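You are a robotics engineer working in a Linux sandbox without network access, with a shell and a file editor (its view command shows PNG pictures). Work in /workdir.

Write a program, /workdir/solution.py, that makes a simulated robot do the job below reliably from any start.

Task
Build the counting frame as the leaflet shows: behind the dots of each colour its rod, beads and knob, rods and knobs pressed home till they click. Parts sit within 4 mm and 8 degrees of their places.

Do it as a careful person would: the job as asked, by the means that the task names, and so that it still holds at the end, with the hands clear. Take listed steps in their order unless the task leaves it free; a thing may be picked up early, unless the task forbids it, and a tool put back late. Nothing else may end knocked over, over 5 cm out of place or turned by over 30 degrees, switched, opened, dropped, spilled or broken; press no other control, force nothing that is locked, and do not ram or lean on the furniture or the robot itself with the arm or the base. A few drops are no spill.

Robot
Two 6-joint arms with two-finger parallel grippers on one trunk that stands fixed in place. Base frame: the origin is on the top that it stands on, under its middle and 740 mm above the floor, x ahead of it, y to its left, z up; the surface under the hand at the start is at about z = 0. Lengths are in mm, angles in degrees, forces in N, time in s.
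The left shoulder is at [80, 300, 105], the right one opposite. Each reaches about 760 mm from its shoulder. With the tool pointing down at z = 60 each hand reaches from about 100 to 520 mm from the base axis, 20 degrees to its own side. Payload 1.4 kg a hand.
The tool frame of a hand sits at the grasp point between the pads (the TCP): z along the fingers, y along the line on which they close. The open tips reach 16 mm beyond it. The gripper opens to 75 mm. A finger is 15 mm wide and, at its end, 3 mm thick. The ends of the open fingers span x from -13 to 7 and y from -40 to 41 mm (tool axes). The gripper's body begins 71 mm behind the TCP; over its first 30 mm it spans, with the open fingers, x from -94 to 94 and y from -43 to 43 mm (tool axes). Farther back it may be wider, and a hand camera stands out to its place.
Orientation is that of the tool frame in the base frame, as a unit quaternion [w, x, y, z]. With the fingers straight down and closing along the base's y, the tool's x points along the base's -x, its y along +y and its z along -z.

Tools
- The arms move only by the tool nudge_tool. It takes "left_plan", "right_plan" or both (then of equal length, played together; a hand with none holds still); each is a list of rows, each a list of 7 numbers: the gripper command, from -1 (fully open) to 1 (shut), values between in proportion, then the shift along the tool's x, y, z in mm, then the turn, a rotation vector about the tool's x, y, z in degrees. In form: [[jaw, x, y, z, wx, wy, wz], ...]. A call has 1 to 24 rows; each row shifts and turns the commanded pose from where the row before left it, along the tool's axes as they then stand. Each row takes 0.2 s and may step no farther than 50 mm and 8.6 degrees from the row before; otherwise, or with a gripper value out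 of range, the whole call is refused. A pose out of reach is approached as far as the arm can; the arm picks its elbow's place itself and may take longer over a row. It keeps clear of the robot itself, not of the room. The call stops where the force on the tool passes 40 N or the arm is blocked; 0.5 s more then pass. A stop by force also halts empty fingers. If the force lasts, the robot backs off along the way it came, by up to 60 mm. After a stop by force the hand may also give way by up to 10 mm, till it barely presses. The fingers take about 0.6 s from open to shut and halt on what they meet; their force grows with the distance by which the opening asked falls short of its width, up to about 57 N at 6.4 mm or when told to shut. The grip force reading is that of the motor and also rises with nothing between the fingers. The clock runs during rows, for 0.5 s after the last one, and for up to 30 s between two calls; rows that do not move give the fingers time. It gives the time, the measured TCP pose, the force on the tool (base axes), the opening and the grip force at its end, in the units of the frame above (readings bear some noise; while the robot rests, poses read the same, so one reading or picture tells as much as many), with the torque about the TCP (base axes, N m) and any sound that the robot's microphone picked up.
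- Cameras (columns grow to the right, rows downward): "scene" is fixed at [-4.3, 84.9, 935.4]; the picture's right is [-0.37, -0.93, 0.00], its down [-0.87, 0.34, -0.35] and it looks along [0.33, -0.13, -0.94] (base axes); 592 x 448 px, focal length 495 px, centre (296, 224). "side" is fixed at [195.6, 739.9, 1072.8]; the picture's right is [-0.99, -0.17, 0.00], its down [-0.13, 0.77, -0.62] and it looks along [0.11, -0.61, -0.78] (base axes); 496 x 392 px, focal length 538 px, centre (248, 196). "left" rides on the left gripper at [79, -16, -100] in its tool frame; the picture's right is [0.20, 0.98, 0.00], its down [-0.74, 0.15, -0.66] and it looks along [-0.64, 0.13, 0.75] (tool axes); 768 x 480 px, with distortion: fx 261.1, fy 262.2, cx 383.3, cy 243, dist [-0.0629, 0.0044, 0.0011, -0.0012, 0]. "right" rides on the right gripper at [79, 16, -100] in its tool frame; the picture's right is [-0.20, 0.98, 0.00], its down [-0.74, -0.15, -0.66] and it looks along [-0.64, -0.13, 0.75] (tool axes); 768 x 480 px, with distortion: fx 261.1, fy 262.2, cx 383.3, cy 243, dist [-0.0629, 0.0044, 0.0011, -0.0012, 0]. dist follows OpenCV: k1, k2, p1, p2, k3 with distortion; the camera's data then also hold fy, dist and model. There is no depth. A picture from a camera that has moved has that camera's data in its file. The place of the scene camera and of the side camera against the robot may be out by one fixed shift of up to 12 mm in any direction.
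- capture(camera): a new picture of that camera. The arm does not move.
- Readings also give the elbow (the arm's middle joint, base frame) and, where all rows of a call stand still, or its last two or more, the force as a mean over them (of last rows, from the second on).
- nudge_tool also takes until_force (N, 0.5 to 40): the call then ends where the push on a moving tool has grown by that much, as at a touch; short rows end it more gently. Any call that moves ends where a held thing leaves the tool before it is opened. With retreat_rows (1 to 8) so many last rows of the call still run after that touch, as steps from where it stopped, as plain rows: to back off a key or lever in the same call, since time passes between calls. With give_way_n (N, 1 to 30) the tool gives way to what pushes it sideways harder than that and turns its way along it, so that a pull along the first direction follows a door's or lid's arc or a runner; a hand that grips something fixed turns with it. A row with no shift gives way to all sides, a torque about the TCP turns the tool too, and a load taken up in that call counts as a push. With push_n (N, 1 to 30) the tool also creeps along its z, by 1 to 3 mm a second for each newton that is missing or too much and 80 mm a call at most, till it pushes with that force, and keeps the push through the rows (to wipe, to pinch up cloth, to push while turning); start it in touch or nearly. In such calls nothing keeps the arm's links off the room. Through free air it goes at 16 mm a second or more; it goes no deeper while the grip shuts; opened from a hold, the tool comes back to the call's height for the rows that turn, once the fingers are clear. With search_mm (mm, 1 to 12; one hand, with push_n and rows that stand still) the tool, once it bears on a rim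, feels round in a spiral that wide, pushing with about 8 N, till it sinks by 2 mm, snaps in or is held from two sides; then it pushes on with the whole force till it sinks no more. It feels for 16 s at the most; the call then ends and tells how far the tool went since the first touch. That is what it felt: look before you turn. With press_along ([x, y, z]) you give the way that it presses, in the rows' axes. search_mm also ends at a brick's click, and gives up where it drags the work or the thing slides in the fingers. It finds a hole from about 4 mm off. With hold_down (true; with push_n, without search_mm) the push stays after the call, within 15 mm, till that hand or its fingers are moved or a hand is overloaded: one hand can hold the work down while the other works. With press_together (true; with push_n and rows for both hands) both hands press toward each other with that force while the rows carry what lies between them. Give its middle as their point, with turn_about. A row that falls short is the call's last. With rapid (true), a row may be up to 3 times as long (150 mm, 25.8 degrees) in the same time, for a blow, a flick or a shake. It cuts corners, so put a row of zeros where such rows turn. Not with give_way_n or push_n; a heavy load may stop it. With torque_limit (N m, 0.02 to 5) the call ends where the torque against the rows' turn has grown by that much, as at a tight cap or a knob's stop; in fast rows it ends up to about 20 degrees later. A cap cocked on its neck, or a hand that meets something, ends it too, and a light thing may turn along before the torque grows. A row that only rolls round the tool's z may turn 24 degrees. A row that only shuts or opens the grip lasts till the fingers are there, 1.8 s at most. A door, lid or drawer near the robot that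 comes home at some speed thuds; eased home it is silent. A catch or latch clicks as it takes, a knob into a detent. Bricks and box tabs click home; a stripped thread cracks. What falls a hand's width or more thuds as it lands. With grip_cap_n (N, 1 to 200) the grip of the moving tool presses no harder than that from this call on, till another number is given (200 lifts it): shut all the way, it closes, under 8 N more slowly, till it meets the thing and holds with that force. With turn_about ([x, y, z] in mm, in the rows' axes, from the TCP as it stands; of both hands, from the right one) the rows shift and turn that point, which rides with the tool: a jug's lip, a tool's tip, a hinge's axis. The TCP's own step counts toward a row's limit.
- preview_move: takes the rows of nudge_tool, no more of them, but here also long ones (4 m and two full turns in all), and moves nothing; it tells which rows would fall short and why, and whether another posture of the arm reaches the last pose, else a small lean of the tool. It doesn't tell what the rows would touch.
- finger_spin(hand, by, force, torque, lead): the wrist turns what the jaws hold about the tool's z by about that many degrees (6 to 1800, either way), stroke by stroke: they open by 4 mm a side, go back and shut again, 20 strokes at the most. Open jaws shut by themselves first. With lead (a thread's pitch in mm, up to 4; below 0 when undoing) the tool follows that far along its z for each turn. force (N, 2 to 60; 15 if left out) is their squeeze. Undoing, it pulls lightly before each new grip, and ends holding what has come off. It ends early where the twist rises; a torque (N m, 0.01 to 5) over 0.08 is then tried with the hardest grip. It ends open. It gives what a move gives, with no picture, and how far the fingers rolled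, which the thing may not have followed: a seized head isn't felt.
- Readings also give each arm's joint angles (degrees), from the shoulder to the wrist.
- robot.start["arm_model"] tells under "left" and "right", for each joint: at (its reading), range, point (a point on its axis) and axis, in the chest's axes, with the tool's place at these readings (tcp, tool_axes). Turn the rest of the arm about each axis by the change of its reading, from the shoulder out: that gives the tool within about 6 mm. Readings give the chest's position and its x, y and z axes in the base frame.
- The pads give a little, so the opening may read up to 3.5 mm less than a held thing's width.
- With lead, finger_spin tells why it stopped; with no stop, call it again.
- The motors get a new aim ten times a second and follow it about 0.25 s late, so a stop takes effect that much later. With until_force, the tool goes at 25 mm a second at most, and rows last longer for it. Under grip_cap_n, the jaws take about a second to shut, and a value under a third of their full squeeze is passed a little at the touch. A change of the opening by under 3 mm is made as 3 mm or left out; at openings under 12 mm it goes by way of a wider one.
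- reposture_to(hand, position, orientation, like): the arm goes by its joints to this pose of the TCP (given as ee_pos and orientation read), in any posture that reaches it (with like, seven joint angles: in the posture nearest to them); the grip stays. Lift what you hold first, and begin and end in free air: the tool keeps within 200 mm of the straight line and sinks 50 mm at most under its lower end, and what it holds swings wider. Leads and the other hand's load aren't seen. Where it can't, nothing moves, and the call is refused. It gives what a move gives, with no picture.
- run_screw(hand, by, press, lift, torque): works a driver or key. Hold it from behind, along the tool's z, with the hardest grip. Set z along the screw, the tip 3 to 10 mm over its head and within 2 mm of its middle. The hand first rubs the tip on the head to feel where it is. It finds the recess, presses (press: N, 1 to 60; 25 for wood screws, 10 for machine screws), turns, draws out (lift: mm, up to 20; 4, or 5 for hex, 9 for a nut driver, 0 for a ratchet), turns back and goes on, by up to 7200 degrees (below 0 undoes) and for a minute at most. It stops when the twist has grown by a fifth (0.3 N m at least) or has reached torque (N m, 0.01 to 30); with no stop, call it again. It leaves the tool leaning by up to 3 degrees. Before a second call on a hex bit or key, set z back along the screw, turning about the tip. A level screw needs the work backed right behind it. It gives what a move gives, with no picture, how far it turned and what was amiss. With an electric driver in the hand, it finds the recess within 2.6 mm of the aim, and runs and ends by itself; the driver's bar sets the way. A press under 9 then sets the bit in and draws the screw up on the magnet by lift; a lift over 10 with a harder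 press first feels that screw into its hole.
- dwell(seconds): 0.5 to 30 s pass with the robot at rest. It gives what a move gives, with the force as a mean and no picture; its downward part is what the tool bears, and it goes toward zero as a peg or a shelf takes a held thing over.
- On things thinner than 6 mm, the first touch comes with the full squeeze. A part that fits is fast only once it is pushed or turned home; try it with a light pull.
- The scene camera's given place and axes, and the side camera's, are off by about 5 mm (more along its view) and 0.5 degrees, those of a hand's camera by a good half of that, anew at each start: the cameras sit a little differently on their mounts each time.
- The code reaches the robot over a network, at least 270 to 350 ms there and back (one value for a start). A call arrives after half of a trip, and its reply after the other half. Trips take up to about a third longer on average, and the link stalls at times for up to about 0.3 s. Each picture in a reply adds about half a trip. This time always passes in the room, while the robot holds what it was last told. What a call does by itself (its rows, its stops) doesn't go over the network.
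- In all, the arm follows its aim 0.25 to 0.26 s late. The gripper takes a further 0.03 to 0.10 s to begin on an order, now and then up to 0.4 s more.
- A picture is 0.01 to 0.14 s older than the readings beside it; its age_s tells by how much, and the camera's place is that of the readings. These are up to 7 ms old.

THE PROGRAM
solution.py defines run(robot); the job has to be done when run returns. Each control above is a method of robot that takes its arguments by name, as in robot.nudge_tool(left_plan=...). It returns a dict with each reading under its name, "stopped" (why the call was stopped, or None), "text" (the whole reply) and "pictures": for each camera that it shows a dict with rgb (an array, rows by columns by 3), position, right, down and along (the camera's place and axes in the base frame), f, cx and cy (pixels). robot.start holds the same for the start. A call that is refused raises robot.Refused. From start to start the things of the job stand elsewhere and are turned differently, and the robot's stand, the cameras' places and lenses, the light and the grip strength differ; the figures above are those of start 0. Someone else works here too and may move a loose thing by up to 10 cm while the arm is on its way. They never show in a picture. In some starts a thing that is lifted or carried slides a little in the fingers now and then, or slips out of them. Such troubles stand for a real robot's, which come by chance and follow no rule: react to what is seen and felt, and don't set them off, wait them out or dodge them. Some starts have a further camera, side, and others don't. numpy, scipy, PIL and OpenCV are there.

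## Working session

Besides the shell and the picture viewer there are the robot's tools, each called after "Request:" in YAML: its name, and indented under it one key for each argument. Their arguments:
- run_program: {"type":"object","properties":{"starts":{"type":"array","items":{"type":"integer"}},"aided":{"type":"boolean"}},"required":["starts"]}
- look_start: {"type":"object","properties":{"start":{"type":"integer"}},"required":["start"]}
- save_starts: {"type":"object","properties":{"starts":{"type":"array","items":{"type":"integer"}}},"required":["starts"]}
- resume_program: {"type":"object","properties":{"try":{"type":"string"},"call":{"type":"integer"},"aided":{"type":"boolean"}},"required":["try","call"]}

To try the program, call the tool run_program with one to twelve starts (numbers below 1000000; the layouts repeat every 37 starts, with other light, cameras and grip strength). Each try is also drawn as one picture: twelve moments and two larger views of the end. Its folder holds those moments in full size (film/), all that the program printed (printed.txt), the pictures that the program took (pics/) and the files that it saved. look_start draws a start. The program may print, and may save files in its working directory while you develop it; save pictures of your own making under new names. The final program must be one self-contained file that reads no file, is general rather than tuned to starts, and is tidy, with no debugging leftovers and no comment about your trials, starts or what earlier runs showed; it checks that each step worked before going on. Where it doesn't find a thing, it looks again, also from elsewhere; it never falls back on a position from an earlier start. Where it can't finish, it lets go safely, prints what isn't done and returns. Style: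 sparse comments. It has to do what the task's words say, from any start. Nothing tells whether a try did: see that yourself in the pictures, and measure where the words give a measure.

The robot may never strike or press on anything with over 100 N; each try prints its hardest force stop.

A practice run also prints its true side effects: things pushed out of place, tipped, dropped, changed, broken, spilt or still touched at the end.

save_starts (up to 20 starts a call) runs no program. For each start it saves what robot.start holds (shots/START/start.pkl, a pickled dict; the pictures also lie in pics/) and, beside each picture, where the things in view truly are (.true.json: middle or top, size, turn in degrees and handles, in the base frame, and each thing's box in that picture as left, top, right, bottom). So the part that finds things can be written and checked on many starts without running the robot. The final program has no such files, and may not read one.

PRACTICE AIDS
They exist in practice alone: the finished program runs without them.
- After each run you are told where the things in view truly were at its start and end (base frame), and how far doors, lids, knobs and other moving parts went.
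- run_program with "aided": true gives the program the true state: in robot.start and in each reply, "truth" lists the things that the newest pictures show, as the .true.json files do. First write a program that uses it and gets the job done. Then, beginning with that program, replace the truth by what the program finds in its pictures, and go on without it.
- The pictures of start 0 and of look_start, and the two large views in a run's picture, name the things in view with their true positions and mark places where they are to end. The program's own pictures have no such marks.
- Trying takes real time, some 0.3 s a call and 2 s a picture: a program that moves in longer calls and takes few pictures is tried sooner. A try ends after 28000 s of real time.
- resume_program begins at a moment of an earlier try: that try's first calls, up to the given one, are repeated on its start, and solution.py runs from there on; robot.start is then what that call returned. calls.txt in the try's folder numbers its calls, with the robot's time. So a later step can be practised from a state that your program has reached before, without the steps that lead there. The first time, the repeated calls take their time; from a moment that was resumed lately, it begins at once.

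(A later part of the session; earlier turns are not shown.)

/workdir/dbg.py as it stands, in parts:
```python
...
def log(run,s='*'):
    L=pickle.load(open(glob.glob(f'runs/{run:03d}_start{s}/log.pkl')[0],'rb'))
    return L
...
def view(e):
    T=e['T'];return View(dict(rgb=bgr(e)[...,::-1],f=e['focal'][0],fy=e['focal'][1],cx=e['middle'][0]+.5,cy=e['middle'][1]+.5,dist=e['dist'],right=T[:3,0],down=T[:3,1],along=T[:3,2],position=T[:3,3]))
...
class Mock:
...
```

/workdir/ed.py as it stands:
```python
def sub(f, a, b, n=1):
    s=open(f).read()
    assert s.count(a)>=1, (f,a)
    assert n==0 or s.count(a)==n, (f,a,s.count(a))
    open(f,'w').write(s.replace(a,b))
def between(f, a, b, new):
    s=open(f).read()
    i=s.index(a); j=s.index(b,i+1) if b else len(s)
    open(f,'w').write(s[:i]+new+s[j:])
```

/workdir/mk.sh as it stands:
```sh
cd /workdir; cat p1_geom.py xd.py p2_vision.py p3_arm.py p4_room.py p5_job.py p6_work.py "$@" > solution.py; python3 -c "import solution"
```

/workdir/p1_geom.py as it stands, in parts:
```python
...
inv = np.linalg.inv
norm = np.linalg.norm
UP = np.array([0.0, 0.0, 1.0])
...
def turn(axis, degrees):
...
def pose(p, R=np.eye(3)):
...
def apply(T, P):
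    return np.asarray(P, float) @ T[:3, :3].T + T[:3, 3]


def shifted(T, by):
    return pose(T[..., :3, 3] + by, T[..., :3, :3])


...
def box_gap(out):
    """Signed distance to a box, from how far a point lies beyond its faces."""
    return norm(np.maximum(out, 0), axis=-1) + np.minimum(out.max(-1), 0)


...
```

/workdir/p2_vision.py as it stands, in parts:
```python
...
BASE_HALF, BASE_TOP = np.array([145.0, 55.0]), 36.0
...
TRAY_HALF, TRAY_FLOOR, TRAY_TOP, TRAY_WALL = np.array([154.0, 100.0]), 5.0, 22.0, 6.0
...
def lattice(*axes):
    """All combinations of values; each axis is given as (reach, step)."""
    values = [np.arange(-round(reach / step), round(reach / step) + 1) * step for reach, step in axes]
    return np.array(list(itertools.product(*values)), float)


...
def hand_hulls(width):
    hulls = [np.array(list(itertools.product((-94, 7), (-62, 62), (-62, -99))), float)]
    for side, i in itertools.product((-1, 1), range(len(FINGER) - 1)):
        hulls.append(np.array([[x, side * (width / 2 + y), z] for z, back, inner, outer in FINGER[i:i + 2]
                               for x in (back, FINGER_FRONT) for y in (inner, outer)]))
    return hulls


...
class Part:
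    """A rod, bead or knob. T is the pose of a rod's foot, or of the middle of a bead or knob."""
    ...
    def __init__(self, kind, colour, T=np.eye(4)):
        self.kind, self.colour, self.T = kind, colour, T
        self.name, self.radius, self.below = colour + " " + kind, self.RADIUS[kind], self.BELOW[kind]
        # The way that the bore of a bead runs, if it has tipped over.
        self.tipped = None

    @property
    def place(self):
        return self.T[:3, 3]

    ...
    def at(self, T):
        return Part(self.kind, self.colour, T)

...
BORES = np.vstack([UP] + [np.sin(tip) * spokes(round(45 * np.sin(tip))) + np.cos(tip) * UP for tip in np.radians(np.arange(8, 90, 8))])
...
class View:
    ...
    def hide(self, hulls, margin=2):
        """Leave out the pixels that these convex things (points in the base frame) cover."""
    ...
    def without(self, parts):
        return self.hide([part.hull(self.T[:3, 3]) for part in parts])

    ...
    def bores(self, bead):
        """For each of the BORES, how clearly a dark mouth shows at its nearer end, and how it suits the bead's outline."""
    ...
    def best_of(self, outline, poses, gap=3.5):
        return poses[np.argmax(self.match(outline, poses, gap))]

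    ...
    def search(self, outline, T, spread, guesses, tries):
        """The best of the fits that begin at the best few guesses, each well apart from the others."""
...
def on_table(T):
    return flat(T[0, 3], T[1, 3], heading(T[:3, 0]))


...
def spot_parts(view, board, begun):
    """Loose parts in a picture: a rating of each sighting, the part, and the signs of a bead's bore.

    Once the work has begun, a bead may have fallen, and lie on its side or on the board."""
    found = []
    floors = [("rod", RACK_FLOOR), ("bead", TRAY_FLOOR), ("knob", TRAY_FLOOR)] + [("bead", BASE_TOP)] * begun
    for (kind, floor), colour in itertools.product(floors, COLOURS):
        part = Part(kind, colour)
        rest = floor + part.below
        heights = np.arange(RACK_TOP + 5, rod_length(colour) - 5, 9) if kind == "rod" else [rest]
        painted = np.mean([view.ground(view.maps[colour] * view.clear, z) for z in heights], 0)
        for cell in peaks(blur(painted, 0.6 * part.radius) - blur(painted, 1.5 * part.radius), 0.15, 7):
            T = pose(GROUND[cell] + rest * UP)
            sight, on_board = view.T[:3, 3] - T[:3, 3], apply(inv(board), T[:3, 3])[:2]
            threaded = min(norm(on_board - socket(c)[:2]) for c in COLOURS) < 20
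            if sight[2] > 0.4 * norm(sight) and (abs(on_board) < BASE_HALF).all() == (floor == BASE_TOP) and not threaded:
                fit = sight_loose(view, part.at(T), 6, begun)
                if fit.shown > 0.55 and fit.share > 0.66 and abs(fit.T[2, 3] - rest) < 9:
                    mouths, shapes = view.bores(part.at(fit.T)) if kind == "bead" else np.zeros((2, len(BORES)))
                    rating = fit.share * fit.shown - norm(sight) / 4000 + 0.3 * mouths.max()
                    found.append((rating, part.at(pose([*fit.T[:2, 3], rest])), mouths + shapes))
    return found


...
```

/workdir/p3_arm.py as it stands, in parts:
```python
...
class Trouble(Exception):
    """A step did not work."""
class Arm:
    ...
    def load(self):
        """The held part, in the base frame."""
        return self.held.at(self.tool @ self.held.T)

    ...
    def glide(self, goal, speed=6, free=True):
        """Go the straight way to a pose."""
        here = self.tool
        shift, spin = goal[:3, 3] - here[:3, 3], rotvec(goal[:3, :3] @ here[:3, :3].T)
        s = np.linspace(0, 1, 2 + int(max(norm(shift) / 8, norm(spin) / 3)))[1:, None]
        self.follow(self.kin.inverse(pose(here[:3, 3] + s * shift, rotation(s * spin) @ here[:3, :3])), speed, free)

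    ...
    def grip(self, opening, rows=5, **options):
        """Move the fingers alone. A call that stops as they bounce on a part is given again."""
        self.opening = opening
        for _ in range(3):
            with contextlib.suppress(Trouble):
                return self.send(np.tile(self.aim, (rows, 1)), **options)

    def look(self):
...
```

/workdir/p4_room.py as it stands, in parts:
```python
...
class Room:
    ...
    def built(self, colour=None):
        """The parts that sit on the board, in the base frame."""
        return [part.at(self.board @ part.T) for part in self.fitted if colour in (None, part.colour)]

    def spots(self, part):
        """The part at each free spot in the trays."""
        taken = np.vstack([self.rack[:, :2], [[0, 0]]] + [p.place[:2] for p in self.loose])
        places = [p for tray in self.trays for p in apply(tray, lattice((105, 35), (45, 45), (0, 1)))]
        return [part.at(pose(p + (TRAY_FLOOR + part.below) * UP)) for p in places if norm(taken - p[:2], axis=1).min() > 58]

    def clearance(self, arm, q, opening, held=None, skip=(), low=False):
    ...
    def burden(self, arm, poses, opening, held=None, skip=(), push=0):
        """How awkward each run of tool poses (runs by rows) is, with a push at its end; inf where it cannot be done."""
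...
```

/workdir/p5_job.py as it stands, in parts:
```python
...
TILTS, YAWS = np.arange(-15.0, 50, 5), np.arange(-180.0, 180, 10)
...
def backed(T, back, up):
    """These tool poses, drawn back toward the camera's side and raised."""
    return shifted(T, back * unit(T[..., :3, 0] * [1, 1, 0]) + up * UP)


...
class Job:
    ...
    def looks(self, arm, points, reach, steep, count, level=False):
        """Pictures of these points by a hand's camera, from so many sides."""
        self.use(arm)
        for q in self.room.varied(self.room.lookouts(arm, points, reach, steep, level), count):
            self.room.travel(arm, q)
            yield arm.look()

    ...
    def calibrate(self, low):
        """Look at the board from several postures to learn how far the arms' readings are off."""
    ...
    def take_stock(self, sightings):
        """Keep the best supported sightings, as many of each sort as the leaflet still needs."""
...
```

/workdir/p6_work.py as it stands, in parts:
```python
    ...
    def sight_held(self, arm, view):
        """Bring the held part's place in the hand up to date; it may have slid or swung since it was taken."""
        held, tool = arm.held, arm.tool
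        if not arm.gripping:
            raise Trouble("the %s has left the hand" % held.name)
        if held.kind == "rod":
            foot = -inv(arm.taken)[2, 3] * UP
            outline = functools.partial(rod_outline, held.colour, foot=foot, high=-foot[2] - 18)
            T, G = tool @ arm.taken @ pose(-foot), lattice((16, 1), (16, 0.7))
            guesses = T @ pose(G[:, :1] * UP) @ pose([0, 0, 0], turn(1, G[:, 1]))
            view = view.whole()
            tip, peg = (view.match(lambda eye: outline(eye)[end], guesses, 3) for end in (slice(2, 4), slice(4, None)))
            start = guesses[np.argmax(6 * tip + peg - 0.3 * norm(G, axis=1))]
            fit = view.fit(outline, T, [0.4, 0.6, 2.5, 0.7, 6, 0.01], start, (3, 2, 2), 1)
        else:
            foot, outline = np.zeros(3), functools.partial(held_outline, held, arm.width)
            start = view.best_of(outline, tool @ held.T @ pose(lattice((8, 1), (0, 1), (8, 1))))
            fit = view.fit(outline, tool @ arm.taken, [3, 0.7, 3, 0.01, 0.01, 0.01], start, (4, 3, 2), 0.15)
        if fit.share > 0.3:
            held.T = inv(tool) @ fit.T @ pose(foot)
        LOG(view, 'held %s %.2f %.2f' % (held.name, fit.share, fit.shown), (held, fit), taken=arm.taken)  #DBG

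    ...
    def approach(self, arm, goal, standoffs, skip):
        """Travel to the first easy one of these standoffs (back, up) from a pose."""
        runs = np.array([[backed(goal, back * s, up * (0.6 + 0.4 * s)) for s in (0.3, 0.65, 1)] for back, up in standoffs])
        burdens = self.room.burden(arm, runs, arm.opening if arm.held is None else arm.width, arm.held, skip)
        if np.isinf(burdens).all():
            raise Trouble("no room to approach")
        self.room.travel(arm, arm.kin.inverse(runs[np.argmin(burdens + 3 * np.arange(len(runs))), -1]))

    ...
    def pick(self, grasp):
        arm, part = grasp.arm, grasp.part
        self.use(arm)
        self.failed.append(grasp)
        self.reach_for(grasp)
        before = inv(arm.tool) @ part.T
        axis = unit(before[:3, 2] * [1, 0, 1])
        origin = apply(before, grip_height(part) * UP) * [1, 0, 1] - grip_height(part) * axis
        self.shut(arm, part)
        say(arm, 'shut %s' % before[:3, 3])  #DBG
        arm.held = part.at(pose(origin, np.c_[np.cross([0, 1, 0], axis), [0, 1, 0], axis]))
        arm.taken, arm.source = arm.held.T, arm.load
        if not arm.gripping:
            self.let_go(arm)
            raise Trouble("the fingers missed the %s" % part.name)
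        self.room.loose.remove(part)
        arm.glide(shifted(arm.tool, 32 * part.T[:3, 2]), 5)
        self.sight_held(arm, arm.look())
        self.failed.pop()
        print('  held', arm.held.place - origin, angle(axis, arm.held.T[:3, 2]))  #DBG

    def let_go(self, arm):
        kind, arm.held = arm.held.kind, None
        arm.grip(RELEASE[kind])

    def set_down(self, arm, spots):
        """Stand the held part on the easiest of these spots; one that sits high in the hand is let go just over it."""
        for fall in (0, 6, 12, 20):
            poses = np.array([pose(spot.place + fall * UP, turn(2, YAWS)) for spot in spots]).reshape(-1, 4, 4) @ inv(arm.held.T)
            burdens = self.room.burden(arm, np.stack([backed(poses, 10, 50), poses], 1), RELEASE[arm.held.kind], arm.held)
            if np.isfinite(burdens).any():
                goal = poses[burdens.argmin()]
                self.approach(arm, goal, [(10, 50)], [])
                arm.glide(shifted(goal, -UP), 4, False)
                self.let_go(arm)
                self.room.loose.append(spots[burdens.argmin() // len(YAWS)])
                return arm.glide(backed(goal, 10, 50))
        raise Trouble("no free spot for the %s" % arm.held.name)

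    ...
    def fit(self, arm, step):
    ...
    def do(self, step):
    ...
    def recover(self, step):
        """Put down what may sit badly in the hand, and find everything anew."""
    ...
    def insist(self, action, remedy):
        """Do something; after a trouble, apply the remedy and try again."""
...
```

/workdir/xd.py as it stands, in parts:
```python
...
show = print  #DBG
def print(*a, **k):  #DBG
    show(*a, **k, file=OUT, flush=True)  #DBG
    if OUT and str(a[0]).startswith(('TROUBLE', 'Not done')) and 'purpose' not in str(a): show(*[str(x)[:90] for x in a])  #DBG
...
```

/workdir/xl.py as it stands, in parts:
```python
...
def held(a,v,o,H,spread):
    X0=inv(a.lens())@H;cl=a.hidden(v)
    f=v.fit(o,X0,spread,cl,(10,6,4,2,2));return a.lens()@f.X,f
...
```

```bash
cd /workdir && cat xs.py | cut -c1-200; sed -n 1,30p dbg.py | cut -c1-200; ls -d runs/*/log.pkl | sed 's/_start.*//' | uniq -c | tail -22 | tr '\n' ' '
```

```text
_fit = Job.fit
RNG = np.random.default_rng()
def fit(self, arm, step):
    k = self.steps.index(step)
    if k in (4, 6, 7, 9, 10, 12) and not getattr(step, 'tested', 0):
        step.tested = 1
        burden, yaw, depth = self.placing(arm, arm.held, step)
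        E = pose(apply(self.room.board, entry(step)), turn(2, yaw))
        goal = arm.kin.inverse(backed(arm.carrying(E), 30, 26))
        path, here = [], arm.joints
        for q, gap in self.room.route(arm, goal, arm.width):
            path += list(self.room.leg(here, q)[1:]); here = q
        aims, _ = arm.led(arm.rows_along(np.array(path), 24))
        P = arm.kin.forward(aims)[:, :3, 3]
        way = np.r_[0, np.cumsum(norm(np.diff(P, axis=0), axis=1))]
        n = int(np.searchsorted(way, RNG.uniform(0.1, 0.9) * way[-1]))
        if n > 8: arm.send(aims[:n - 8])
        real = arm.robot
        class Dropper:
            Refused = real.Refused
            start = real.start
            def nudge_tool(self, **k):
                rows = k[arm.side + '_plan']
                for r in rows[min(n, 8):]: r[0] = -0.5
                return real.nudge_tool(**k)
        arm.robot = Dropper()
        print('DROP', step.name, P[n])
        try: arm.send(aims[max(n - 8, 0):n + 6])
        finally: arm.robot = real; arm.opening = 56
        raise Trouble('dropped on purpose')
    return _fit(self, arm, step)
Job.fit = fit
_steps = leaflet_steps
_build = Job.build
def build(self):
    self.insist(self.fold_arms, lambda: None)
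    self.insist(self.find_site, lambda: None)
    self.insist(self.survey, self.find_board)
    self.insist(lambda: self.calibrate(True), self.find_board)
    for step in self.steps[:14]:
        self.insist(lambda: self.do(step), lambda: self.recover(step))
Job.build = build
exec(''.join(open(f).read() for f in ('p1_geom.py','xd.py','p2_vision.py','p3_arm.py','p4_room.py','p5_job.py','p6_work.py')))
from mont import load,S
from ana import grid
import glob,pickle
def log(run,s='*'):
    L=pickle.load(open(glob.glob(f'runs/{run:03d}_start{s}/log.pkl')[0],'rb'))
    return L
def bgr(e): return cv2.imdecode(np.frombuffer(e['png'],np.uint8),1)
def view(e):
    T=e['T'];return View(dict(rgb=bgr(e)[...,::-1],f=e['focal'][0],fy=e['focal'][1],cx=e['middle'][0]+.5,cy=e['middle'][1]+.5,dist=e['dist'],right=T[:3,0],down=T[:3,1],along=T[:3,2],position=T[:3,3]))
def crop(e,box,k): return cv2.resize(np.ascontiguousarray(bgr(e)[box[1]:box[3],box[0]:box[2]]),None,fx=k,fy=k,interpolation=cv2.INTER_CUBIC if k>1 else cv2.INTER_AREA)
def draw(v,im,outline,T,col=(255,0,255),k=1,o=(0,0)):
    for kind,P,N in outline(apply(inv(T),v.T[:3,3])):
        if len(P):
          for u in (v.project(apply(T,P))-o+.5)*k-.5: cv2.circle(im,tuple(np.rint(u*8).astype(int).tolist()),8,col,-1,cv2.LINE_AA,3)
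def sheet(L,box=None,k=.55,n=3,name='v/a.png'):
    ims=[]
    for e in L:
        im=crop(e,box,k) if box else cv2.resize(bgr(e),(int(768*k),int(480*k)),interpolation=cv2.INTER_AREA)
        cv2.putText(im,e['tag'],(4,16),0,.5,(255,0,255),2);ims.append(im)
    cv2.imwrite(name,grid(ims,n))
import json,os
def pics(run,s,cam=None):
    fs=sorted([f for f in glob.glob(f'runs/{run:03d}_start{s}/pics/*.json') if '/000_' not in f and 'true' not in f],key=lambda f:int(os.path.basename(f).split('_')[0]))
    return [f for f in fs if cam is None or any(c in os.path.basename(f) for c in cam)]
def pic(f):
    j=json.load(open(f));j['rgb']=cv2.imread(f[:-4]+'png')[...,::-1];return j
class Mock:
    def __init__(s,n): s.start=pickle.load(open(f'shots/{n}/start.pkl','rb'))
def replay(arm,f,mount0):
      1 runs/015       1 runs/016       1 runs/017       2 runs/018       1 runs/019       1 runs/020       3 runs/021       3 runs/022       8 runs/023       7 runs/025       8 runs/030       8 runs/031       8 runs/032       8 runs/035       8 runs/036       6 runs/038       4 runs/039       3 runs/040       3 runs/041       6 runs/042       6 runs/043       6 runs/044 
```

```bash
cd /workdir && cat > t81.py <<'E'
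from dbg import *
n=low=0
for f in sorted(glob.glob('runs/03[5-9]*/log.pkl')+glob.glob('runs/04*/log.pkl')):
    for i,e in enumerate(pickle.load(open(f,'rb'))):
        t=e['tag'].split()
        if t[0]=='held' and t[2]!='rod' and 'taken' in e['more']:
            n+=1
            if float(t[3])<0.3:
                low+=1
                tool,taken=e['tool'],e['more']['taken']
                v=view(e).hide([apply(tool,P) for P in hand_hulls(e['width'])],3)
                outline=functools.partial(held_outline,Part(t[2],t[1]),e['width'])
                start=v.best_of(outline,tool@taken@pose(lattice((14,1),(0,1),(22,1))))
                far=v.fit(outline,start,[3,0.7,3,0.01,0.01,0.01],None,(4,3,2),0.15)
                show(f[5:16],i,e['tag'],'w%.0f'%e['width'],apply(inv(tool@taken),far.T[:3,3]),'%.2f'%far.share)
show(n,low)
E
python3 t81.py | tail -50
```

```text
2183 0
```

```bash
cd /workdir && grep -n "def survey" -A18 p5_job.py | cut -c1-170; grep -n "def take_stock" -A14 p5_job.py | cut -c1-170; grep -n "take_stock\|\.spots(" p*.py | cut -c1-140
```

```text
177:    def survey(self):
178-        """Find every loose part, by the fixed cameras and by both hands' cameras."""
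179-        room, sightings = self.room, []
180-        for _ in range(3):
181-            views = self.overviews()
182-            for arm, side in zip(self.arms, (1, -1)):
183-                middle = np.array([330, max(room.board[1, 3] + side * 260, room.right + 130), 30])
184-                views += self.looks(arm, middle + [[-110, 0, 0], [130, 0, 40]], (250, 420), 0.7, 3)
185-            for view in views[len(self.cameras):]: LOG(view, 'survey')  #DBG
186-            sightings += [sighting for view in views for sighting in spot_parts(view.without(room.built()), room.board, bool(room.fitted))]
187-            self.take_stock(sightings)
188-            if len(room.trays) < 2:
189-                self.find_trays(views)
190-            if len(room.loose) + len(room.fitted) == len(self.steps):
191-                break
192-
193-    def find_trays(self, views):
194-        room = self.room
195-        groups = [[p.place for p in room.loose if (p.place[1] - room.board[1, 3]) * side > 0] for side in (1, -1)]
200:    def take_stock(self, sightings):
201-        """Keep the best supported sightings, as many of each sort as the leaflet still needs."""
202-        room, votes, bores = self.room, {}, {}
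203-        for rating, part, signs in sorted(sightings, key=lambda sighting: -sighting[0]):
204-            same = next((p for p in votes if p.name == part.name and norm(p.place - part.place) < 20), part)
205-            votes[same], bores[same] = votes.get(same, 0) + rating ** 2, bores.get(same, 0) + signs
206-        for part, signs in bores.items():
207-            part.tipped = BORES[signs.argmax()] if signs.max() > 1.25 * signs[BORES[:, 2] > 0.95].max() else None
208-        room.loose = []
209-        for step in self.steps[len(room.fitted):]:
210-            left = max([room.board[1, 3]] + [part.place[1] for part in room.loose])
211-            fits = [p for p in votes if p.name == step.name and p.place[1] < room.left
212-                    and all(norm(p.place - o.place) > 24 for o in room.loose)]
213-            if fits:
214-                stray = (lambda p: p.place[1] > left + 50) if step.kind == "knob" else (lambda p: False)
p5_job.py:187:            self.take_stock(sightings)
p5_job.py:200:    def take_stock(self, sightings):
p5_job.py:277:            onward = {spot: min(best(arm, spot, placing[arm]).burden for arm in self.arms) + 12 for spot in self.room.spots(st
p6_work.py:195:        spots = [spot.at(shifted(spot.T, (BEAD_RADIUS - bead.below) * UP)) for spot in self.room.spots(bead)]
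p6_work.py:395:                self.set_down(arm, self.room.spots(arm.held))
```

```bash
cd /workdir && python3 - <<'E'
from ed import *
sub('p2_vision.py','mouths + shapes))','np.array([mouths, shapes])))',1)
sub('p2_vision.py','''        # The way that the bore of a bead runs, if it has tipped over.
        self.tipped = None
''','''        # The way that the bore of a bead runs, if it has tipped over, and how plainly its mouth has shown.
        self.tipped, self.mouth = None, 0.0
''',1)
sub('p5_job.py','''        for part, signs in bores.items():
            part.tipped = BORES[signs.argmax()] if signs.max() > 1.25 * signs[BORES[:, 2] > 0.95].max() else None
''','''        for part, (mouths, shapes) in bores.items():
            signs = mouths + shapes
            part.tipped = BORES[signs.argmax()] if signs.max() > 1.25 * signs[BORES[:, 2] > 0.95].max() else None
            part.mouth = mouths[signs.argmax()]
''',1)
sub('p5_job.py','''        room, sightings = self.room, []
        for _ in range(3):
''','''        def search(views):
            for view in views:
                sightings.extend(spot_parts(view.without(room.built()), room.board, bool(room.fitted)))
            self.take_stock(sightings)

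        room, sightings = self.room, []
        for _ in range(3):
''',1)
sub('p5_job.py','''            sightings += [sighting for view in views for sighting in spot_parts(view.without(room.built()), room.board, bool(room.fitted))]
            self.take_stock(sightings)
''','''            search(views)
''',1)
sub('p5_job.py','''            if len(room.loose) + len(room.fitted) == len(self.steps):
                break

    def find_trays''','''            if len(room.loose) + len(room.fitted) == len(self.steps):
                break
        # A bead whose bore has not shown plainly may lie on its side.
        doubtful = [part for part in room.loose if room.fitted and part.kind == "bead" and part.mouth < 1]
        print('  mouths', [(p.colour[0], round(float(p.mouth), 1), p.tipped is not None) for p in room.loose if p.kind == 'bead'])  #DBG
        for bead, arm in itertools.product(sorted(doubtful, key=lambda part: part.mouth)[:2], self.arms):
            search(self.looks(arm, [bead.place], (170, 320), 0.55, 3))
            print('  closer', bead.name, bead.place, [(p.colour[0], round(float(p.mouth), 1), p.tipped) for p in room.loose if norm(p.place - bead.place) < 25])  #DBG

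    def find_trays''',1)
sub('p4_room.py','''    def spots(self, part):
        """The part at each free spot in the trays."""
        taken = np.vstack([self.rack[:, :2], [[0, 0]]] + [p.place[:2] for p in self.loose])
        places = [p for tray in self.trays for p in apply(tray, lattice((105, 35), (45, 45), (0, 1)))]
        return [part.at(pose(p + (TRAY_FLOOR + part.below) * UP)) for p in places if norm(taken - p[:2], axis=1).min() > 58]
''','''    def spots(self, part, on_table=False):
        """The part at each free spot in the trays, or on the table round the board."""
        taken = np.vstack([self.rack[:, :2], [[0, 0]]] + [p.place[:2] for p in self.loose])
        places = [p + TRAY_FLOOR * UP for tray in self.trays for p in apply(tray, lattice((105, 35), (45, 45), (0, 1)))]
        if on_table:
            things = [(self.board, BASE_HALF)] + [(tray, TRAY_HALF) for tray in self.trays]
            places = [p for p in apply(self.board, lattice((210, 35), (210, 35), (0, 1))) if 120 < p[0] < self.back - 30
                      and all(box_gap(abs(apply(inv(T), p)[:2]) - half) > 40 for T, half in things)]
        return [part.at(pose(p + part.below * UP)) for p in places if norm(taken - p[:2], axis=1).min() > 58]
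''',1)
sub('p4_room.py','def spots(self, part, on_table=False):','def spots(self, part, outside=False):',1)
sub('p4_room.py','        if on_table:\n','        if outside:\n',1)
sub('p6_work.py','''    def set_down(self, arm, spots):
        """Stand the held part on the easiest of these spots; one that sits high in the hand is let go just over it."""
        for fall in (0, 6, 12, 20):
''','''    def set_down(self, arm, *choices):
        """Stand the held part on the easiest spot of the first choice that has one; if it sits high in the hand, just over it."""
        for spots, fall in itertools.product(filter(len, choices), (0, 6, 12, 20)):
''',1)
sub('p6_work.py','self.set_down(arm, self.room.spots(arm.held))','self.set_down(arm, self.room.spots(arm.held), [arm.source], self.room.spots(arm.held, True))',1)
sub('p6_work.py','''            fit = view.fit(outline, tool @ arm.taken, [3, 0.7, 3, 0.01, 0.01, 0.01], start, (4, 3, 2), 0.15)
''','''            fit = view.fit(outline, tool @ arm.taken, spread, start, (4, 3, 2), 0.15)
            if fit.share <= 0.3:
                start = view.best_of(outline, tool @ arm.taken @ pose(lattice((14, 1), (0, 1), (22, 1))))
                far = view.fit(outline, start, spread, None, (4, 3, 2), 0.15)
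                if far.share > 0.5:
                    fit, arm.taken = far, inv(tool) @ far.T
''',1)
sub('p6_work.py','''            foot, outline = np.zeros(3), functools.partial(held_outline, held, arm.width)
''','''            foot, spread = np.zeros(3), [3, 0.7, 3, 0.01, 0.01, 0.01]
            outline = functools.partial(held_outline, held, arm.width)
''',1)
sub('p6_work.py','''        self.sight_held(arm, arm.look())
        self.failed.pop()
''','''        self.sight_held(arm, arm.look())
        if part.kind != "rod" and norm(arm.held.place - origin) > 11:
            arm.glide(shifted(arm.tool, part.place - arm.load.place), 4, False)
            self.let_go(arm)
            self.room.loose.append(part)
            raise Trouble("the %s has slid to the fingertips" % part.name)
        self.failed.pop()
''',1)
E
sh mk.sh; cat > t82.py <<'E'
from dbg import *
import itertools as it
for f in sorted(glob.glob('runs/04[2-4]*/log.pkl'))[::2]:
    L=pickle.load(open(f,'rb'))
    groups=[list(g) for k,g in it.groupby(L,key=lambda e:e['tag']=='survey') if k]
    sites=[e['more']['site'] for e in L if 'site' in e['more']]
    for g in groups[:2]:
        j=Job(Mock(0)); j.room.board=on_table(sites[0])
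        j.take_stock([s for e in g for s in spot_parts(view(e),j.room.board,False)])
        show(f[5:16],len(g),[round(float(p.mouth),1) for p in j.room.loose if p.kind=='bead'])
E
python3 t82.py; grep -h "^  held" runs/04[0-4]*/debug.txt | python3 -c "
import sys,re,numpy as np
A=np.array([[float(x) for x in re.findall(r'-?\d+\.\d*',l)[:3]] for l in sys.stdin]); n=np.linalg.norm(A,axis=1); print(len(n),np.percentile(n,[50,90,99,100]))"
```

```text
stock 18 [] [('yellow rod', 0.9)] rest [('yellow bead', 0.8), ('green knob', 0.5), ('blue knob', 0.4), ('green knob', 0.8), ('blue knob', 0.4), ('yellow knob', 0.4), ('yellow rod', 0.3), ('red knob', 0.6), ('red knob', 0.3), ('green knob', 0.5)] [ 371.58 -430.    531.55]
042_start0/ 6 [1.4, 2.3, 0.7, 1.9, 1.8, 2.4, 1.6, 1.6, 1.6, 0.7]
stock 14 [('red bead', array([452.66, 169.52,  22.  ]), array([-0.24,  0.6 ,  0.77]))] [] rest [('blue knob', 0.7), ('blue knob', 0.6), ('red knob', 0.4)] [ 900.   -430.    515.96]
042_start0/ 6 [1.1, 2.5, 1.6, 2.3, 2.5, 1.4, 2.6, 2.3, 2.2, 1.8]
stock 18 [] [] rest [('red knob', 0.8), ('blue knob', 0.7), ('green knob', 0.5), ('red knob', 0.4), ('green knob', 0.4), ('blue knob', 0.4), ('red knob', 0.3)] [ 135.8  -689.34  450.  ]
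042_start21 6 [2.1, 2.3, 1.6, 2.6, 2.1, 1.5, 2.4, 2.3, 1.9, 1.5]
stock 15 [] [('blue rod', 0.3), ('yellow rod', 0.3)] rest [('yellow knob', 2.5), ('red knob', 0.3), ('blue knob', 0.3)] [ 900.   -653.86  450.  ]
042_start21 6 [2.2, 2.4, 0.7, 2.0, 2.5, 2.0, 2.4, 2.2, 1.8, 2.4]
stock 18 [] [] rest [('green knob', 0.7), ('yellow knob', 0.7), ('red knob', 0.7), ('red knob', 0.7), ('yellow knob', 0.7), ('green knob', 0.7), ('green knob', 0.4), ('blue knob', 0.4), ('green knob', 0.4), ('yellow knob', 0.4), ('blue knob', 0.4), ('red knob', 0.3)] [ 154.43 -593.    490.26]
042_start4/ 6 [1.6, 2.9, 2.2, 3.0, 2.3, 1.5, 3.0, 2.9, 2.0, 1.8]
stock 14 [] [('red bead', 0.4)] rest [('green knob', 0.4), ('green knob', 0.4)] [ 900.   -558.33  492.07]
042_start4/ 6 [0.0, 2.2, 2.3, 2.3, 2.4, 1.2, 1.6, 1.6, 1.4, 1.4]
stock 18 [] [('yellow rod', 0.9)] rest [('yellow bead', 0.7), ('red knob', 0.6), ('green knob', 0.6), ('blue knob', 0.4), ('green knob', 0.8), ('blue knob', 0.4), ('green bead', 0.4), ('yellow knob', 0.4), ('green rod', 0.3), ('yellow rod', 0.3), ('red knob', 0.3), ('red knob', 0.3), ('green knob', 0.5)] [ 372.67 -430.    532.08]
043_start0/ 6 [1.3, 2.2, 0.7, 2.0, 2.4, 1.8, 1.7, 1.6, 1.6, 0.7]
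stock 15 [] [('blue rod', 0.3), ('red bead', 0.7)] rest [('blue knob', 0.7), ('blue knob', 0.5), ('red knob', 0.4)] [ 900.  -430.   503.7]
043_start0/ 6 [0.0, 2.5, 1.6, 2.2, 2.6, 1.4, 2.6, 2.3, 2.2, 1.4]
stock 18 [] [] rest [('red knob', 0.8), ('blue knob', 0.7), ('green knob', 0.4), ('green knob', 0.4), ('yellow knob', 0.4), ('blue knob', 0.4), ('red knob', 0.4), ('red knob', 0.4)] [ 136.45 -689.42  450.  ]
043_start21 6 [2.1, 2.4, 1.6, 2.6, 2.1, 1.5, 2.4, 2.3, 1.8, 2.2]
stock 17 [] [('blue rod', 0.5), ('red rod', 0.4)] rest [('blue bead', 4.8), ('green knob', 0.8), ('red knob', 0.8), ('yellow knob', 0.7), ('yellow knob', 0.6), ('green knob', 0.6), ('red knob', 0.5), ('yellow knob', 0.3), ('blue knob', 0.3)] [ 900.   -687.84  450.  ]
043_start21 6 [2.2, 2.3, 1.5, 2.0, 0.9, 0.8, 2.7, 2.4, 1.3]
stock 18 [] [] rest [('green knob', 0.7), ('yellow knob', 0.7), ('red knob', 0.7), ('red knob', 0.7), ('yellow knob', 0.7), ('green knob', 0.7), ('yellow knob', 0.4), ('blue knob', 0.4), ('green knob', 0.4), ('blue knob', 0.3), ('red knob', 0.3), ('red knob', 0.3)] [ 154.18 -592.7   489.99]
043_start4/ 6 [1.7, 2.9, 2.3, 3.1, 2.3, 1.2, 3.0, 2.8, 2.0, 1.7]
stock 14 [] [] rest [('yellow knob', 0.6), ('green knob', 0.3)] [ 900.   -558.26  489.39]
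043_start4/ 6 [1.9, 2.2, 2.3, 2.4, 2.3, 1.2, 1.4, 1.5, 1.8, 1.4]
stock 18 [] [('red rod', 0.9), ('green knob', 0.8)] rest [('yellow bead', 0.8), ('blue knob', 0.8), ('red knob', 0.6), ('yellow knob', 0.5), ('red knob', 0.5), ('green rod', 0.4), ('blue knob', 0.4), ('yellow knob', 0.4), ('green bead', 0.4), ('yellow rod', 0.3), ('red knob', 0.3)] [ 372.11 -430.    532.5 ]
044_start0/ 6 [1.2, 2.1, 0.7, 2.3, 1.9, 1.7, 1.7, 1.4, 1.4, 0.6]
stock 15 [] [('blue rod', 0.3)] rest [('blue knob', 0.7), ('blue knob', 0.5), ('red knob', 0.4), ('red knob', 0.3)] [ 900.   -430.    503.44]
044_start0/ 6 [2.1, 2.4, 1.6, 2.3, 2.5, 1.3, 2.6, 2.4, 2.1, 1.5]
stock 18 [] [('red rod', 1.0)] rest [('blue knob', 1.0), ('green knob', 0.5), ('yellow knob', 0.4), ('blue rod', 0.3), ('yellow knob', 0.3)] [ 378.16 -433.39  532.29]
044_start19 6 [1.3, 2.2, 1.6, 1.5, 1.3, 1.4, 1.6, 1.5, 1.4, 1.4]
stock 15 [] [('green rod', 0.4)] rest [('green knob', 0.7), ('red knob', 0.4)] [ 900.   -430.    525.05]
044_start19 6 [1.5, 2.4, 2.3, 2.1, 1.1, 0.8, 2.6, 2.4, 2.3, 1.9]
stock 18 [] [('red rod', 0.8), ('red knob', 0.8), ('green knob', 0.8)] rest [('green knob', 0.7), ('yellow knob', 0.7), ('red knob', 0.7), ('yellow knob', 0.4), ('red knob', 0.3)] [ 251.99 -527.15  469.98]
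044_start30 6 [2.6, 2.4, 1.5, 2.7, 2.3, 1.7, 3.1, 2.9, 2.3, 2.7]
stock 14 [] [('green rod', 0.7)] rest [('green bead', 3.7), ('blue knob', 0.7), ('green knob', 0.4), ('green rod', 0.4)] [ 900.   -516.06  450.  ]
044_start30 6 [1.6, 2.4, 2.4, 1.8, 1.3, 2.5, 2.5, 2.2, 0.9]
336 [2.02977233 3.90576492 6.16561961 9.02330316]
```

```bash
cd /workdir && cat > x55.py <<'E'

RNG = np.random.default_rng()
_fit, _shut, _set_down = Job.fit, Job.shut, Job.set_down
MODE = {'skip': 0}
def shut(self, arm, part):
    k = len(self.room.fitted)
    if k in (5, 10, 14) and not MODE.get(k):
        MODE[k] = 1
        arm.glide(shifted(arm.tool, (RNG.uniform(11, 15) if k < 14 else 9) * UP))
        print('HIGH on purpose')
    return _shut(self, arm, part)
def set_down(self, arm, *choices):
    if len(choices) == 3 and MODE['skip']:
        choices = [[]] * MODE['skip'] + list(choices[MODE['skip']:]); MODE['skip'] = 0
    _set_down(self, arm, *choices)
    print('SET DOWN', [len(c) for c in choices], self.room.loose[-1].place)
def fit(self, arm, step):
    k = self.steps.index(step)
    if k in (4, 6, 7, 8, 11) and not getattr(step, 'tested', 0):
        step.tested = 1
        if k in (6, 7):
            MODE['skip'] = k - 5
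            raise Trouble('set down on purpose')
        for _ in range(30):
            p = apply(self.room.board, [RNG.choice([-70, 0, 70]) + RNG.uniform(-10, 10), RNG.choice([-30, 38]), 36 + RNG.uniform(35, 70)])
            poses = pose(p, turn(2, YAWS) @ turn(1, -RNG.uniform(25, 45))) @ inv(arm.held.T)
            b = self.room.burden(arm, np.stack([backed(poses, 10, 50), poses], 1), 57, arm.held)
            if b.min() < 25: break
        else: return _fit(self, arm, step)
        self.approach(arm, poses[b.argmin()], [(10, 50)], [])
        arm.glide(poses[b.argmin()])
        print('DROP', step.name, p)
        arm.grip(56)
        raise Trouble('dropped on purpose')
    return _fit(self, arm, step)
Job.fit, Job.shut, Job.set_down = fit, shut, set_down
def build(self):
    self.insist(self.fold_arms, lambda: None)
    self.insist(self.find_site, lambda: None)
    self.insist(self.survey, self.find_board)
    self.insist(lambda: self.calibrate(True), self.find_board)
    for step in self.steps[:15]:
        self.insist(lambda: self.do(step), lambda: self.recover(step))
Job.build = build
E
sh mk.sh x55.py
```

```text
(no output)
```

Request:
run_program:
  starts: [57,41,47,52]
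  aided: true

```text
start 57: the program ran to its end; ended at 3318 s after 1129 calls; force stops 0; side effects: none; picture: runs/059_start57/film.png
truly, at the start (base frame, mm): counting frame base middle [345.0, -37.0, 18.0], turned 132.0 degrees; red dough bead middle [397.0, 280.0, 22.0], turned 93.0 degrees; yellow dough bead middle [267.0, -272.0, 22.0], turned 134.0 degrees; yellow dough bead middle [251.0, 271.0, 22.0], turned -79.0 degrees; green dough bead middle [325.0, 273.0, 22.0], turned -173.0 degrees; green dough bead middle [472.0, 282.0, 22.0], turned -32.0 degrees; green dough bead middle [266.0, -351.0, 22.0], turned 103.0 degrees; blue dough bead middle [251.0, 189.0, 22.0], turned -126.0 degrees; blue dough bead middle [329.0, 190.0, 22.0], turned 15.0 degrees; blue dough bead middle [473.0, 200.0, 22.0], turned 156.0 degrees; blue dough bead middle [400.0, 197.0, 22.0], turned -63.0 degrees; red rod middle [476.0, -348.0, 43.0], turned -93.0 degrees; red knob middle [338.0, -356.0, 20.0], turned -93.0 degrees; yellow rod middle [481.0, -252.0, 60.0], turned -93.0 degrees; yellow knob middle [409.0, -280.0, 20.0], turned -93.0 degrees; green rod middle [473.0, -396.0, 77.0], turned -93.0 degrees
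truly, at the end (base frame, mm): counting frame base middle [345.0, -37.0, 18.0], turned 132.0 degrees; red dough bead middle [410.0, -120.0, 53.0], turned 25.0 degrees; yellow dough bead middle [362.0, -68.0, 53.0], turned 151.0 degrees; yellow dough bead middle [363.0, -68.0, 87.0], turned -133.0 degrees; green dough bead middle [307.0, 26.0, 57.0], turned 59.0 degrees; green dough bead middle [316.0, -17.0, 53.0], turned -59.0 degrees; green dough bead middle [316.0, -17.0, 87.0], turned 179.0 degrees; blue dough bead middle [251.0, 189.0, 22.0], turned -126.0 degrees; blue dough bead middle [329.0, 190.0, 22.0], turned 15.0 degrees; blue dough bead middle [473.0, 200.0, 22.0], turned 156.0 degrees; blue dough bead middle [400.0, 198.0, 22.0], turned -63.0 degrees; red rod middle [409.0, -120.0, 52.0], turned -52.0 degrees; red knob middle [338.0, -356.0, 20.0], turned -93.0 degrees; yellow rod middle [363.0, -68.0, 69.0], turned -62.0 degrees; yellow knob middle [409.0, -280.0, 20.0], turned -93.0 degrees; green rod middle [316.0, -16.0, 86.0], turned 17.0 degrees
TROUBLE the red rod is not where it was 551.7 37
TROUBLE the red bead is not where it was 751.7 62
TROUBLE the yellow bead has slid to the fingertips 1164.7 102
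TROUBLE the green bead has slid to the fingertips 2043.2 201
TROUBLE the fingers missed the green bead 2255.5 216
TROUBLE no green bead is to be seen 2462.2 241
TROUBLE no green bead is within reach 2661.8 254
TROUBLE no green bead is within reach 2814.8 263
TROUBLE no green bead is within reach 3057.9 280
TROUBLE the green bead lies on its side out of reach 3305.5 297
Not done: green bead, blue bead, blue bead, blue bead, blue bead, red knob, yellow knob, g

start 41: the program ran to its end; ended at 1629 s after 526 calls; force stops 0; side effects: none; picture: runs/059_start41/film.png
truly, at the start (base frame, mm): counting frame base middle [365.0, -227.0, 18.0], turned -175.0 degrees; red dough bead middle [376.0, 59.0, 22.0], turned 99.0 degrees; yellow dough bead middle [232.0, -420.0, 22.0], turned 134.0 degrees; yellow dough bead middle [232.0, 34.0, 22.0], turned -73.0 degrees; green dough bead middle [305.0, 43.0, 22.0], turned -167.0 degrees; green dough bead middle [451.0, 68.0, 22.0], turned -26.0 degrees; green dough bead middle [231.0, -499.0, 22.0], turned 103.0 degrees; blue dough bead middle [241.0, -48.0, 22.0], turned -120.0 degrees; blue dough bead middle [318.0, -39.0, 22.0], turned 21.0 degrees; blue dough bead middle [460.0, -13.0, 22.0], turned 162.0 degrees; blue dough bead middle [387.0, -24.0, 22.0], turned -57.0 degrees; red rod middle [440.0, -497.0, 43.0], turned -93.0 degrees; red knob middle [303.0, -505.0, 20.0], turned -93.0 degrees; yellow rod middle [446.0, -401.0, 60.0], turned -93.0 degrees; yellow knob middle [374.0, -429.0, 20.0], turned -93.0 degrees; green rod middle [438.0, -545.0, 77.0], turned -93.0 degrees
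truly, at the end (base frame, mm): counting frame base middle [365.0, -227.0, 18.0], turned -175.0 degrees; red dough bead middle [450.0, -201.0, 53.0], turned -3.0 degrees; yellow dough bead middle [231.0, -420.0, 22.0], turned 134.0 degrees; yellow dough bead middle [232.0, 34.0, 22.0], turned -73.0 degrees; green dough bead middle [305.0, 43.0, 22.0], turned -167.0 degrees; green dough bead middle [451.0, 68.0, 22.0], turned -26.0 degrees; green dough bead middle [231.0, -499.0, 22.0], turned 103.0 degrees; blue dough bead middle [241.0, -48.0, 22.0], turned -120.0 degrees; blue dough bead middle [318.0, -39.0, 22.0], turned 21.0 degrees; blue dough bead middle [460.0, -13.0, 22.0], turned 162.0 degrees; blue dough bead middle [387.0, -24.0, 22.0], turned -57.0 degrees; red rod middle [470.0, -226.0, 52.0], turned -72.0 degrees; red knob middle [302.0, -505.0, 20.0], turned -93.0 degrees; yellow rod middle [400.0, -231.0, 69.0], turned -84.0 degrees; yellow knob middle [374.0, -429.0, 20.0], turned -93.0 degrees; green rod middle [330.0, -237.0, 86.0], turned -33.0 degrees
TROUBLE no red bead is within reach 867.5 63
TROUBLE no red bead is within reach 1009.2 72
TROUBLE no red bead is within reach 1176.2 81
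TROUBLE no red bead is within reach 1312.7 90
TROUBLE no red bead is within reach 1465.6 99
TROUBLE no red bead is within reach 1619.7 108
Not done: red bead, yellow bead, yellow bead, green bead, green bead, green bead, blue bea

start 47: the program ran to its end; ended at 2263 s after 832 calls; force stops 0; side effects: none; picture: runs/059_start47/film.png
truly, at the start (base frame, mm): counting frame base middle [363.0, -129.0, 18.0], turned 88.0 degrees; red dough bead middle [359.0, 191.0, 22.0], turned 89.0 degrees; yellow dough bead middle [189.0, -367.0, 22.0], turned 137.0 degrees; yellow dough bead middle [213.0, 191.0, 22.0], turned -83.0 degrees; green dough bead middle [287.0, 188.0, 22.0], turned -177.0 degrees; green dough bead middle [434.0, 188.0, 22.0], turned -36.0 degrees; green dough bead middle [193.0, -446.0, 22.0], turned 106.0 degrees; blue dough bead middle [208.0, 108.0, 22.0], turned -130.0 degrees; blue dough bead middle [286.0, 105.0, 22.0], turned 11.0 degrees; blue dough bead middle [430.0, 106.0, 22.0], turned 152.0 degrees; blue dough bead middle [357.0, 108.0, 22.0], turned -67.0 degrees; red rod middle [402.0, -431.0, 43.0], turned -90.0 degrees; red knob middle [265.0, -447.0, 20.0], turned -90.0 degrees; yellow rod middle [402.0, -335.0, 60.0], turned -90.0 degrees; yellow knob middle [332.0, -367.0, 20.0], turned -90.0 degrees; green rod middle [402.0, -479.0, 77.0], turned -90.0 degrees
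truly, at the end (base frame, mm): counting frame base middle [362.0, -129.0, 18.0], turned 88.0 degrees; red dough bead middle [351.0, -235.0, 53.0], turned -61.0 degrees; yellow dough bead middle [355.0, -164.0, 53.0], turned 176.0 degrees; yellow dough bead middle [354.0, -164.0, 87.0], turned -45.0 degrees; green dough bead middle [357.0, -94.0, 87.0], turned 132.0 degrees; green dough bead middle [357.0, -93.0, 121.0], turned -99.0 degrees; green dough bead middle [356.0, -94.0, 53.0], turned -174.0 degrees; blue dough bead middle [359.0, -23.0, 87.0], turned -168.0 degrees; blue dough bead middle [360.0, -25.0, 53.0], turned 0.0 degrees; blue dough bead middle [361.0, -25.0, 121.0], turned 112.0 degrees; blue dough bead middle [359.0, -24.0, 155.0], turned -11.0 degrees; red rod middle [351.0, -234.0, 52.0], turned -56.0 degrees; red knob middle [351.0, -234.0, 89.0], turned -82.0 degrees; yellow rod middle [354.0, -164.0, 69.0], turned -149.0 degrees; yellow knob middle [332.0, -367.0, 20.0], turned -90.0 degrees; green rod middle [357.0, -94.0, 86.0], turned -12.0 degrees
TROUBLE the green bead is not where it was 1483.8 161
TROUBLE the left arm was stopped: stopped in row 10 (left hand): the held thing left the tool; the 1889.1 211
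Not done: yellow knob, green knob, blue knob

start 52: the program ran to its end; ended at 2990 s after 1039 calls; force stops 0; side effects: none; picture: runs/059_start52/film.png
truly, at the start (base frame, mm): counting frame base middle [244.0, -105.0, 18.0], turned -172.0 degrees; red dough bead middle [390.0, 172.0, 22.0], turned 87.0 degrees; yellow dough bead middle [249.0, -266.0, 22.0], turned 135.0 degrees; yellow dough bead middle [244.0, 178.0, 22.0], turned -85.0 degrees; green dough bead middle [317.0, 172.0, 22.0], turned -179.0 degrees; green dough bead middle [465.0, 165.0, 22.0], turned -38.0 degrees; green dough bead middle [250.0, -344.0, 22.0], turned 104.0 degrees; blue dough bead middle [235.0, 95.0, 22.0], turned -132.0 degrees; blue dough bead middle [313.0, 89.0, 22.0], turned 9.0 degrees; blue dough bead middle [457.0, 84.0, 22.0], turned 150.0 degrees; blue dough bead middle [384.0, 89.0, 22.0], turned -69.0 degrees; red rod middle [459.0, -338.0, 43.0], turned -92.0 degrees; red knob middle [321.0, -348.0, 20.0], turned -92.0 degrees; yellow rod middle [463.0, -242.0, 60.0], turned -92.0 degrees; yellow knob middle [391.0, -271.0, 20.0], turned -92.0 degrees; green rod middle [457.0, -386.0, 77.0], turned -92.0 degrees
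truly, at the end (base frame, mm): counting frame base middle [244.0, -105.0, 18.0], turned -172.0 degrees; red dough bead middle [348.0, -98.0, 53.0], turned -139.0 degrees; yellow dough bead middle [279.0, -108.0, 53.0], turned 123.0 degrees; yellow dough bead middle [279.0, -107.0, 87.0], turned -112.0 degrees; green dough bead middle [240.0, -86.0, 53.0], turned 156.0 degrees; green dough bead middle [209.0, -116.0, 87.0], turned 178.0 degrees; green dough bead middle [209.0, -118.0, 53.0], turned 172.0 degrees; blue dough bead middle [235.0, 96.0, 22.0], turned -132.0 degrees; blue dough bead middle [313.0, 89.0, 22.0], turned 9.0 degrees; blue dough bead middle [457.0, 84.0, 22.0], turned 150.0 degrees; blue dough bead middle [384.0, 89.0, 22.0], turned -69.0 degrees; red rod middle [349.0, -98.0, 52.0], turned -52.0 degrees; red knob middle [321.0, -348.0, 20.0], turned -92.0 degrees; yellow rod middle [279.0, -107.0, 69.0], turned -62.0 degrees; yellow knob middle [391.0, -271.0, 20.0], turned -92.0 degrees; green rod middle [210.0, -117.0, 86.0], turned 18.0 degrees
TROUBLE no free way for the right arm 402.4 18
TROUBLE the yellow bead has slid to the fingertips 993.6 91
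TROUBLE the green bead is not on its rod 1747.3 188
TROUBLE no green bead is to be seen 1977.5 217
TROUBLE no green bead is within reach 2220.4 238
TROUBLE no green bead is within reach 2364.4 247
TROUBLE no green bead is within reach 2509.2 256
TROUBLE no green bead is to be seen 2722.6 281
TROUBLE no green bead is within reach 2971.1 302
Not done: green bead, blue bead, blue bead, blue bead, blue bead, red knob, yellow knob, g
```

```bash
cd /workdir; for s in 57 41 47 52; do echo "#### $s"; grep -h "^TROUBLE\|^DROP\|^SET\|^HIGH\|^== UP\|closer" runs/059_start$s/debug.txt | cut -c1-150 | uniq | awk '{k=$1 $2 $3; if (k!=p || $1!="closer") print; p=k}' | head -42; done
```

```text
#### 57
TROUBLE the red rod is not where it was 551.7 37
TROUBLE the red bead is not where it was 751.7 62
DROP red bead [350.4 -10.5  90. ]
TROUBLE dropped on purpose 877.4 75
  closer red bead [343.1 -16.3  53. ] [('r', 1.5, None)]
HIGH on purpose
TROUBLE the yellow bead has slid to the fingertips 1164.7 102
TROUBLE set down on purpose 1336.5 125
SET DOWN [0, 1, 52] [237.  274.4  22.4]
TROUBLE set down on purpose 1516.2 148
SET DOWN [0, 0, 50] [ 207.2 -102.1   17. ]
  closer green bead [ 207.9 -102.    22. ] [('g', 2.4, None)]
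DROP green bead [314.1  32.8  94.8]
TROUBLE dropped on purpose 1808.6 172
TROUBLE the green bead has slid to the fingertips 2043.2 201
  closer green bead [315.5  32.2  53. ] [('g', 1.9, array([0.3, 0.6, 0.8]))]
== UP green bead left burden 59 [314.2  29.   58.5] tip 32 tilts 45.0 15.0 [278.7 279.8  27.5] 2207.7
TROUBLE the fingers missed the green bead 2255.5 216
TROUBLE no green bead is to be seen 2462.2 241
  closer green bead [296.6  29.9  53. ] [('g', 1.5, None)]
TROUBLE no green bead is within reach 2661.8 254
  closer green bead [295.1  28.2  53. ] [('g', 0.8, None)]
TROUBLE no green bead is within reach 2814.8 263
  closer green bead [296.2  28.1  53. ] [('g', 2.3, None)]
TROUBLE no green bead is within reach 3057.9 280
  closer green bead [294.1  28.3  53. ] [('g', 1.4, array([-0.3,  0.5,  0.8]))]
== UP green bead left burden inf [294.1  28.3  58.5] tip 32 tilts 14.999999999999998 -15.0 [243.8 277.9  27.5] 3305.5
TROUBLE the green bead lies on its side out of reach 3305.5 297
#### 41
DROP red bead [ 435.3 -191.    87.4]
TROUBLE dropped on purpose 687.9 50
  closer red bead [ 442.3 -196.1   53. ] [('r', 0.2, None)]
TROUBLE no red bead is within reach 867.5 63
  closer red bead [ 440.9 -196.1   53. ] [('r', 0.2, None)]
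TROUBLE no red bead is within reach 1009.2 72
  closer red bead [ 443.1 -196.6   53. ] [('r', 1.1, None)]
TROUBLE no red bead is within reach 1176.2 81
  closer red bead [ 443.6 -199.2   53. ] [('r', 0.2, None)]
TROUBLE no red bead is within reach 1312.7 90
  closer red bead [ 444.7 -197.1   53. ] [('r', 1.4, None)]
TROUBLE no red bead is within reach 1465.6 99
  closer red bead [ 444.4 -196.3   53. ] [('r', 0.2, None)]
TROUBLE no red bead is within reach 1619.7 108
#### 47
DROP red bead [ 394.9 -175.9   94.2]
TROUBLE dropped on purpose 660.5 50
HIGH on purpose
TROUBLE set down on purpose 912.7 87
SET DOWN [0, 1, 32] [198.  201.6  23.4]
TROUBLE set down on purpose 1089.0 110
SET DOWN [0, 0, 32] [152.4 -45.8  17. ]
DROP green bead [ 393.5 -184.9   84.2]
TROUBLE dropped on purpose 1306.6 136
TROUBLE the green bead is not where it was 1483.8 161
HIGH on purpose
DROP blue bead [ 391.1 -190.8   98.8]
TROUBLE dropped on purpose 1753.6 194
TROUBLE the left arm was stopped: stopped in row 10 (left hand): the held thing left the tool; the commanded pose is now the measured one 1889.1 211
HIGH on purpose
#### 52
TROUBLE no free way for the right arm 402.4 18
DROP red bead [ 308.7 -128.3   88.3]
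TROUBLE dropped on purpose 787.8 60
HIGH on purpose
TROUBLE the yellow bead has slid to the fingertips 993.6 91
TROUBLE set down on purpose 1158.7 116
SET DOWN [0, 1, 16] [232.  183.6  22.1]
TROUBLE set down on purpose 1343.7 140
SET DOWN [0, 0, 14] [136.5  95.2  17. ]
DROP green bead [234.1 -71.5  98.3]
TROUBLE dropped on purpose 1549.4 163
TROUBLE the green bead is not on its rod 1747.3 188
TROUBLE no green bead is to be seen 1977.5 217
  closer green bead [238.  -78.6  53. ] [('g', 0.5, None)]
TROUBLE no green bead is within reach 2220.4 238
  closer green bead [239.2 -78.2  53. ] [('g', 1.4, None)]
TROUBLE no green bead is within reach 2364.4 247
  closer green bead [239.9 -77.6  53. ] [('g', 0.0, None)]
TROUBLE no green bead is within reach 2509.2 256
TROUBLE no green bead is to be seen 2722.6 281
  closer green bead [239.4 -78.4  53. ] [('g', 0.0, None)]
TROUBLE no green bead is within reach 2971.1 302
```

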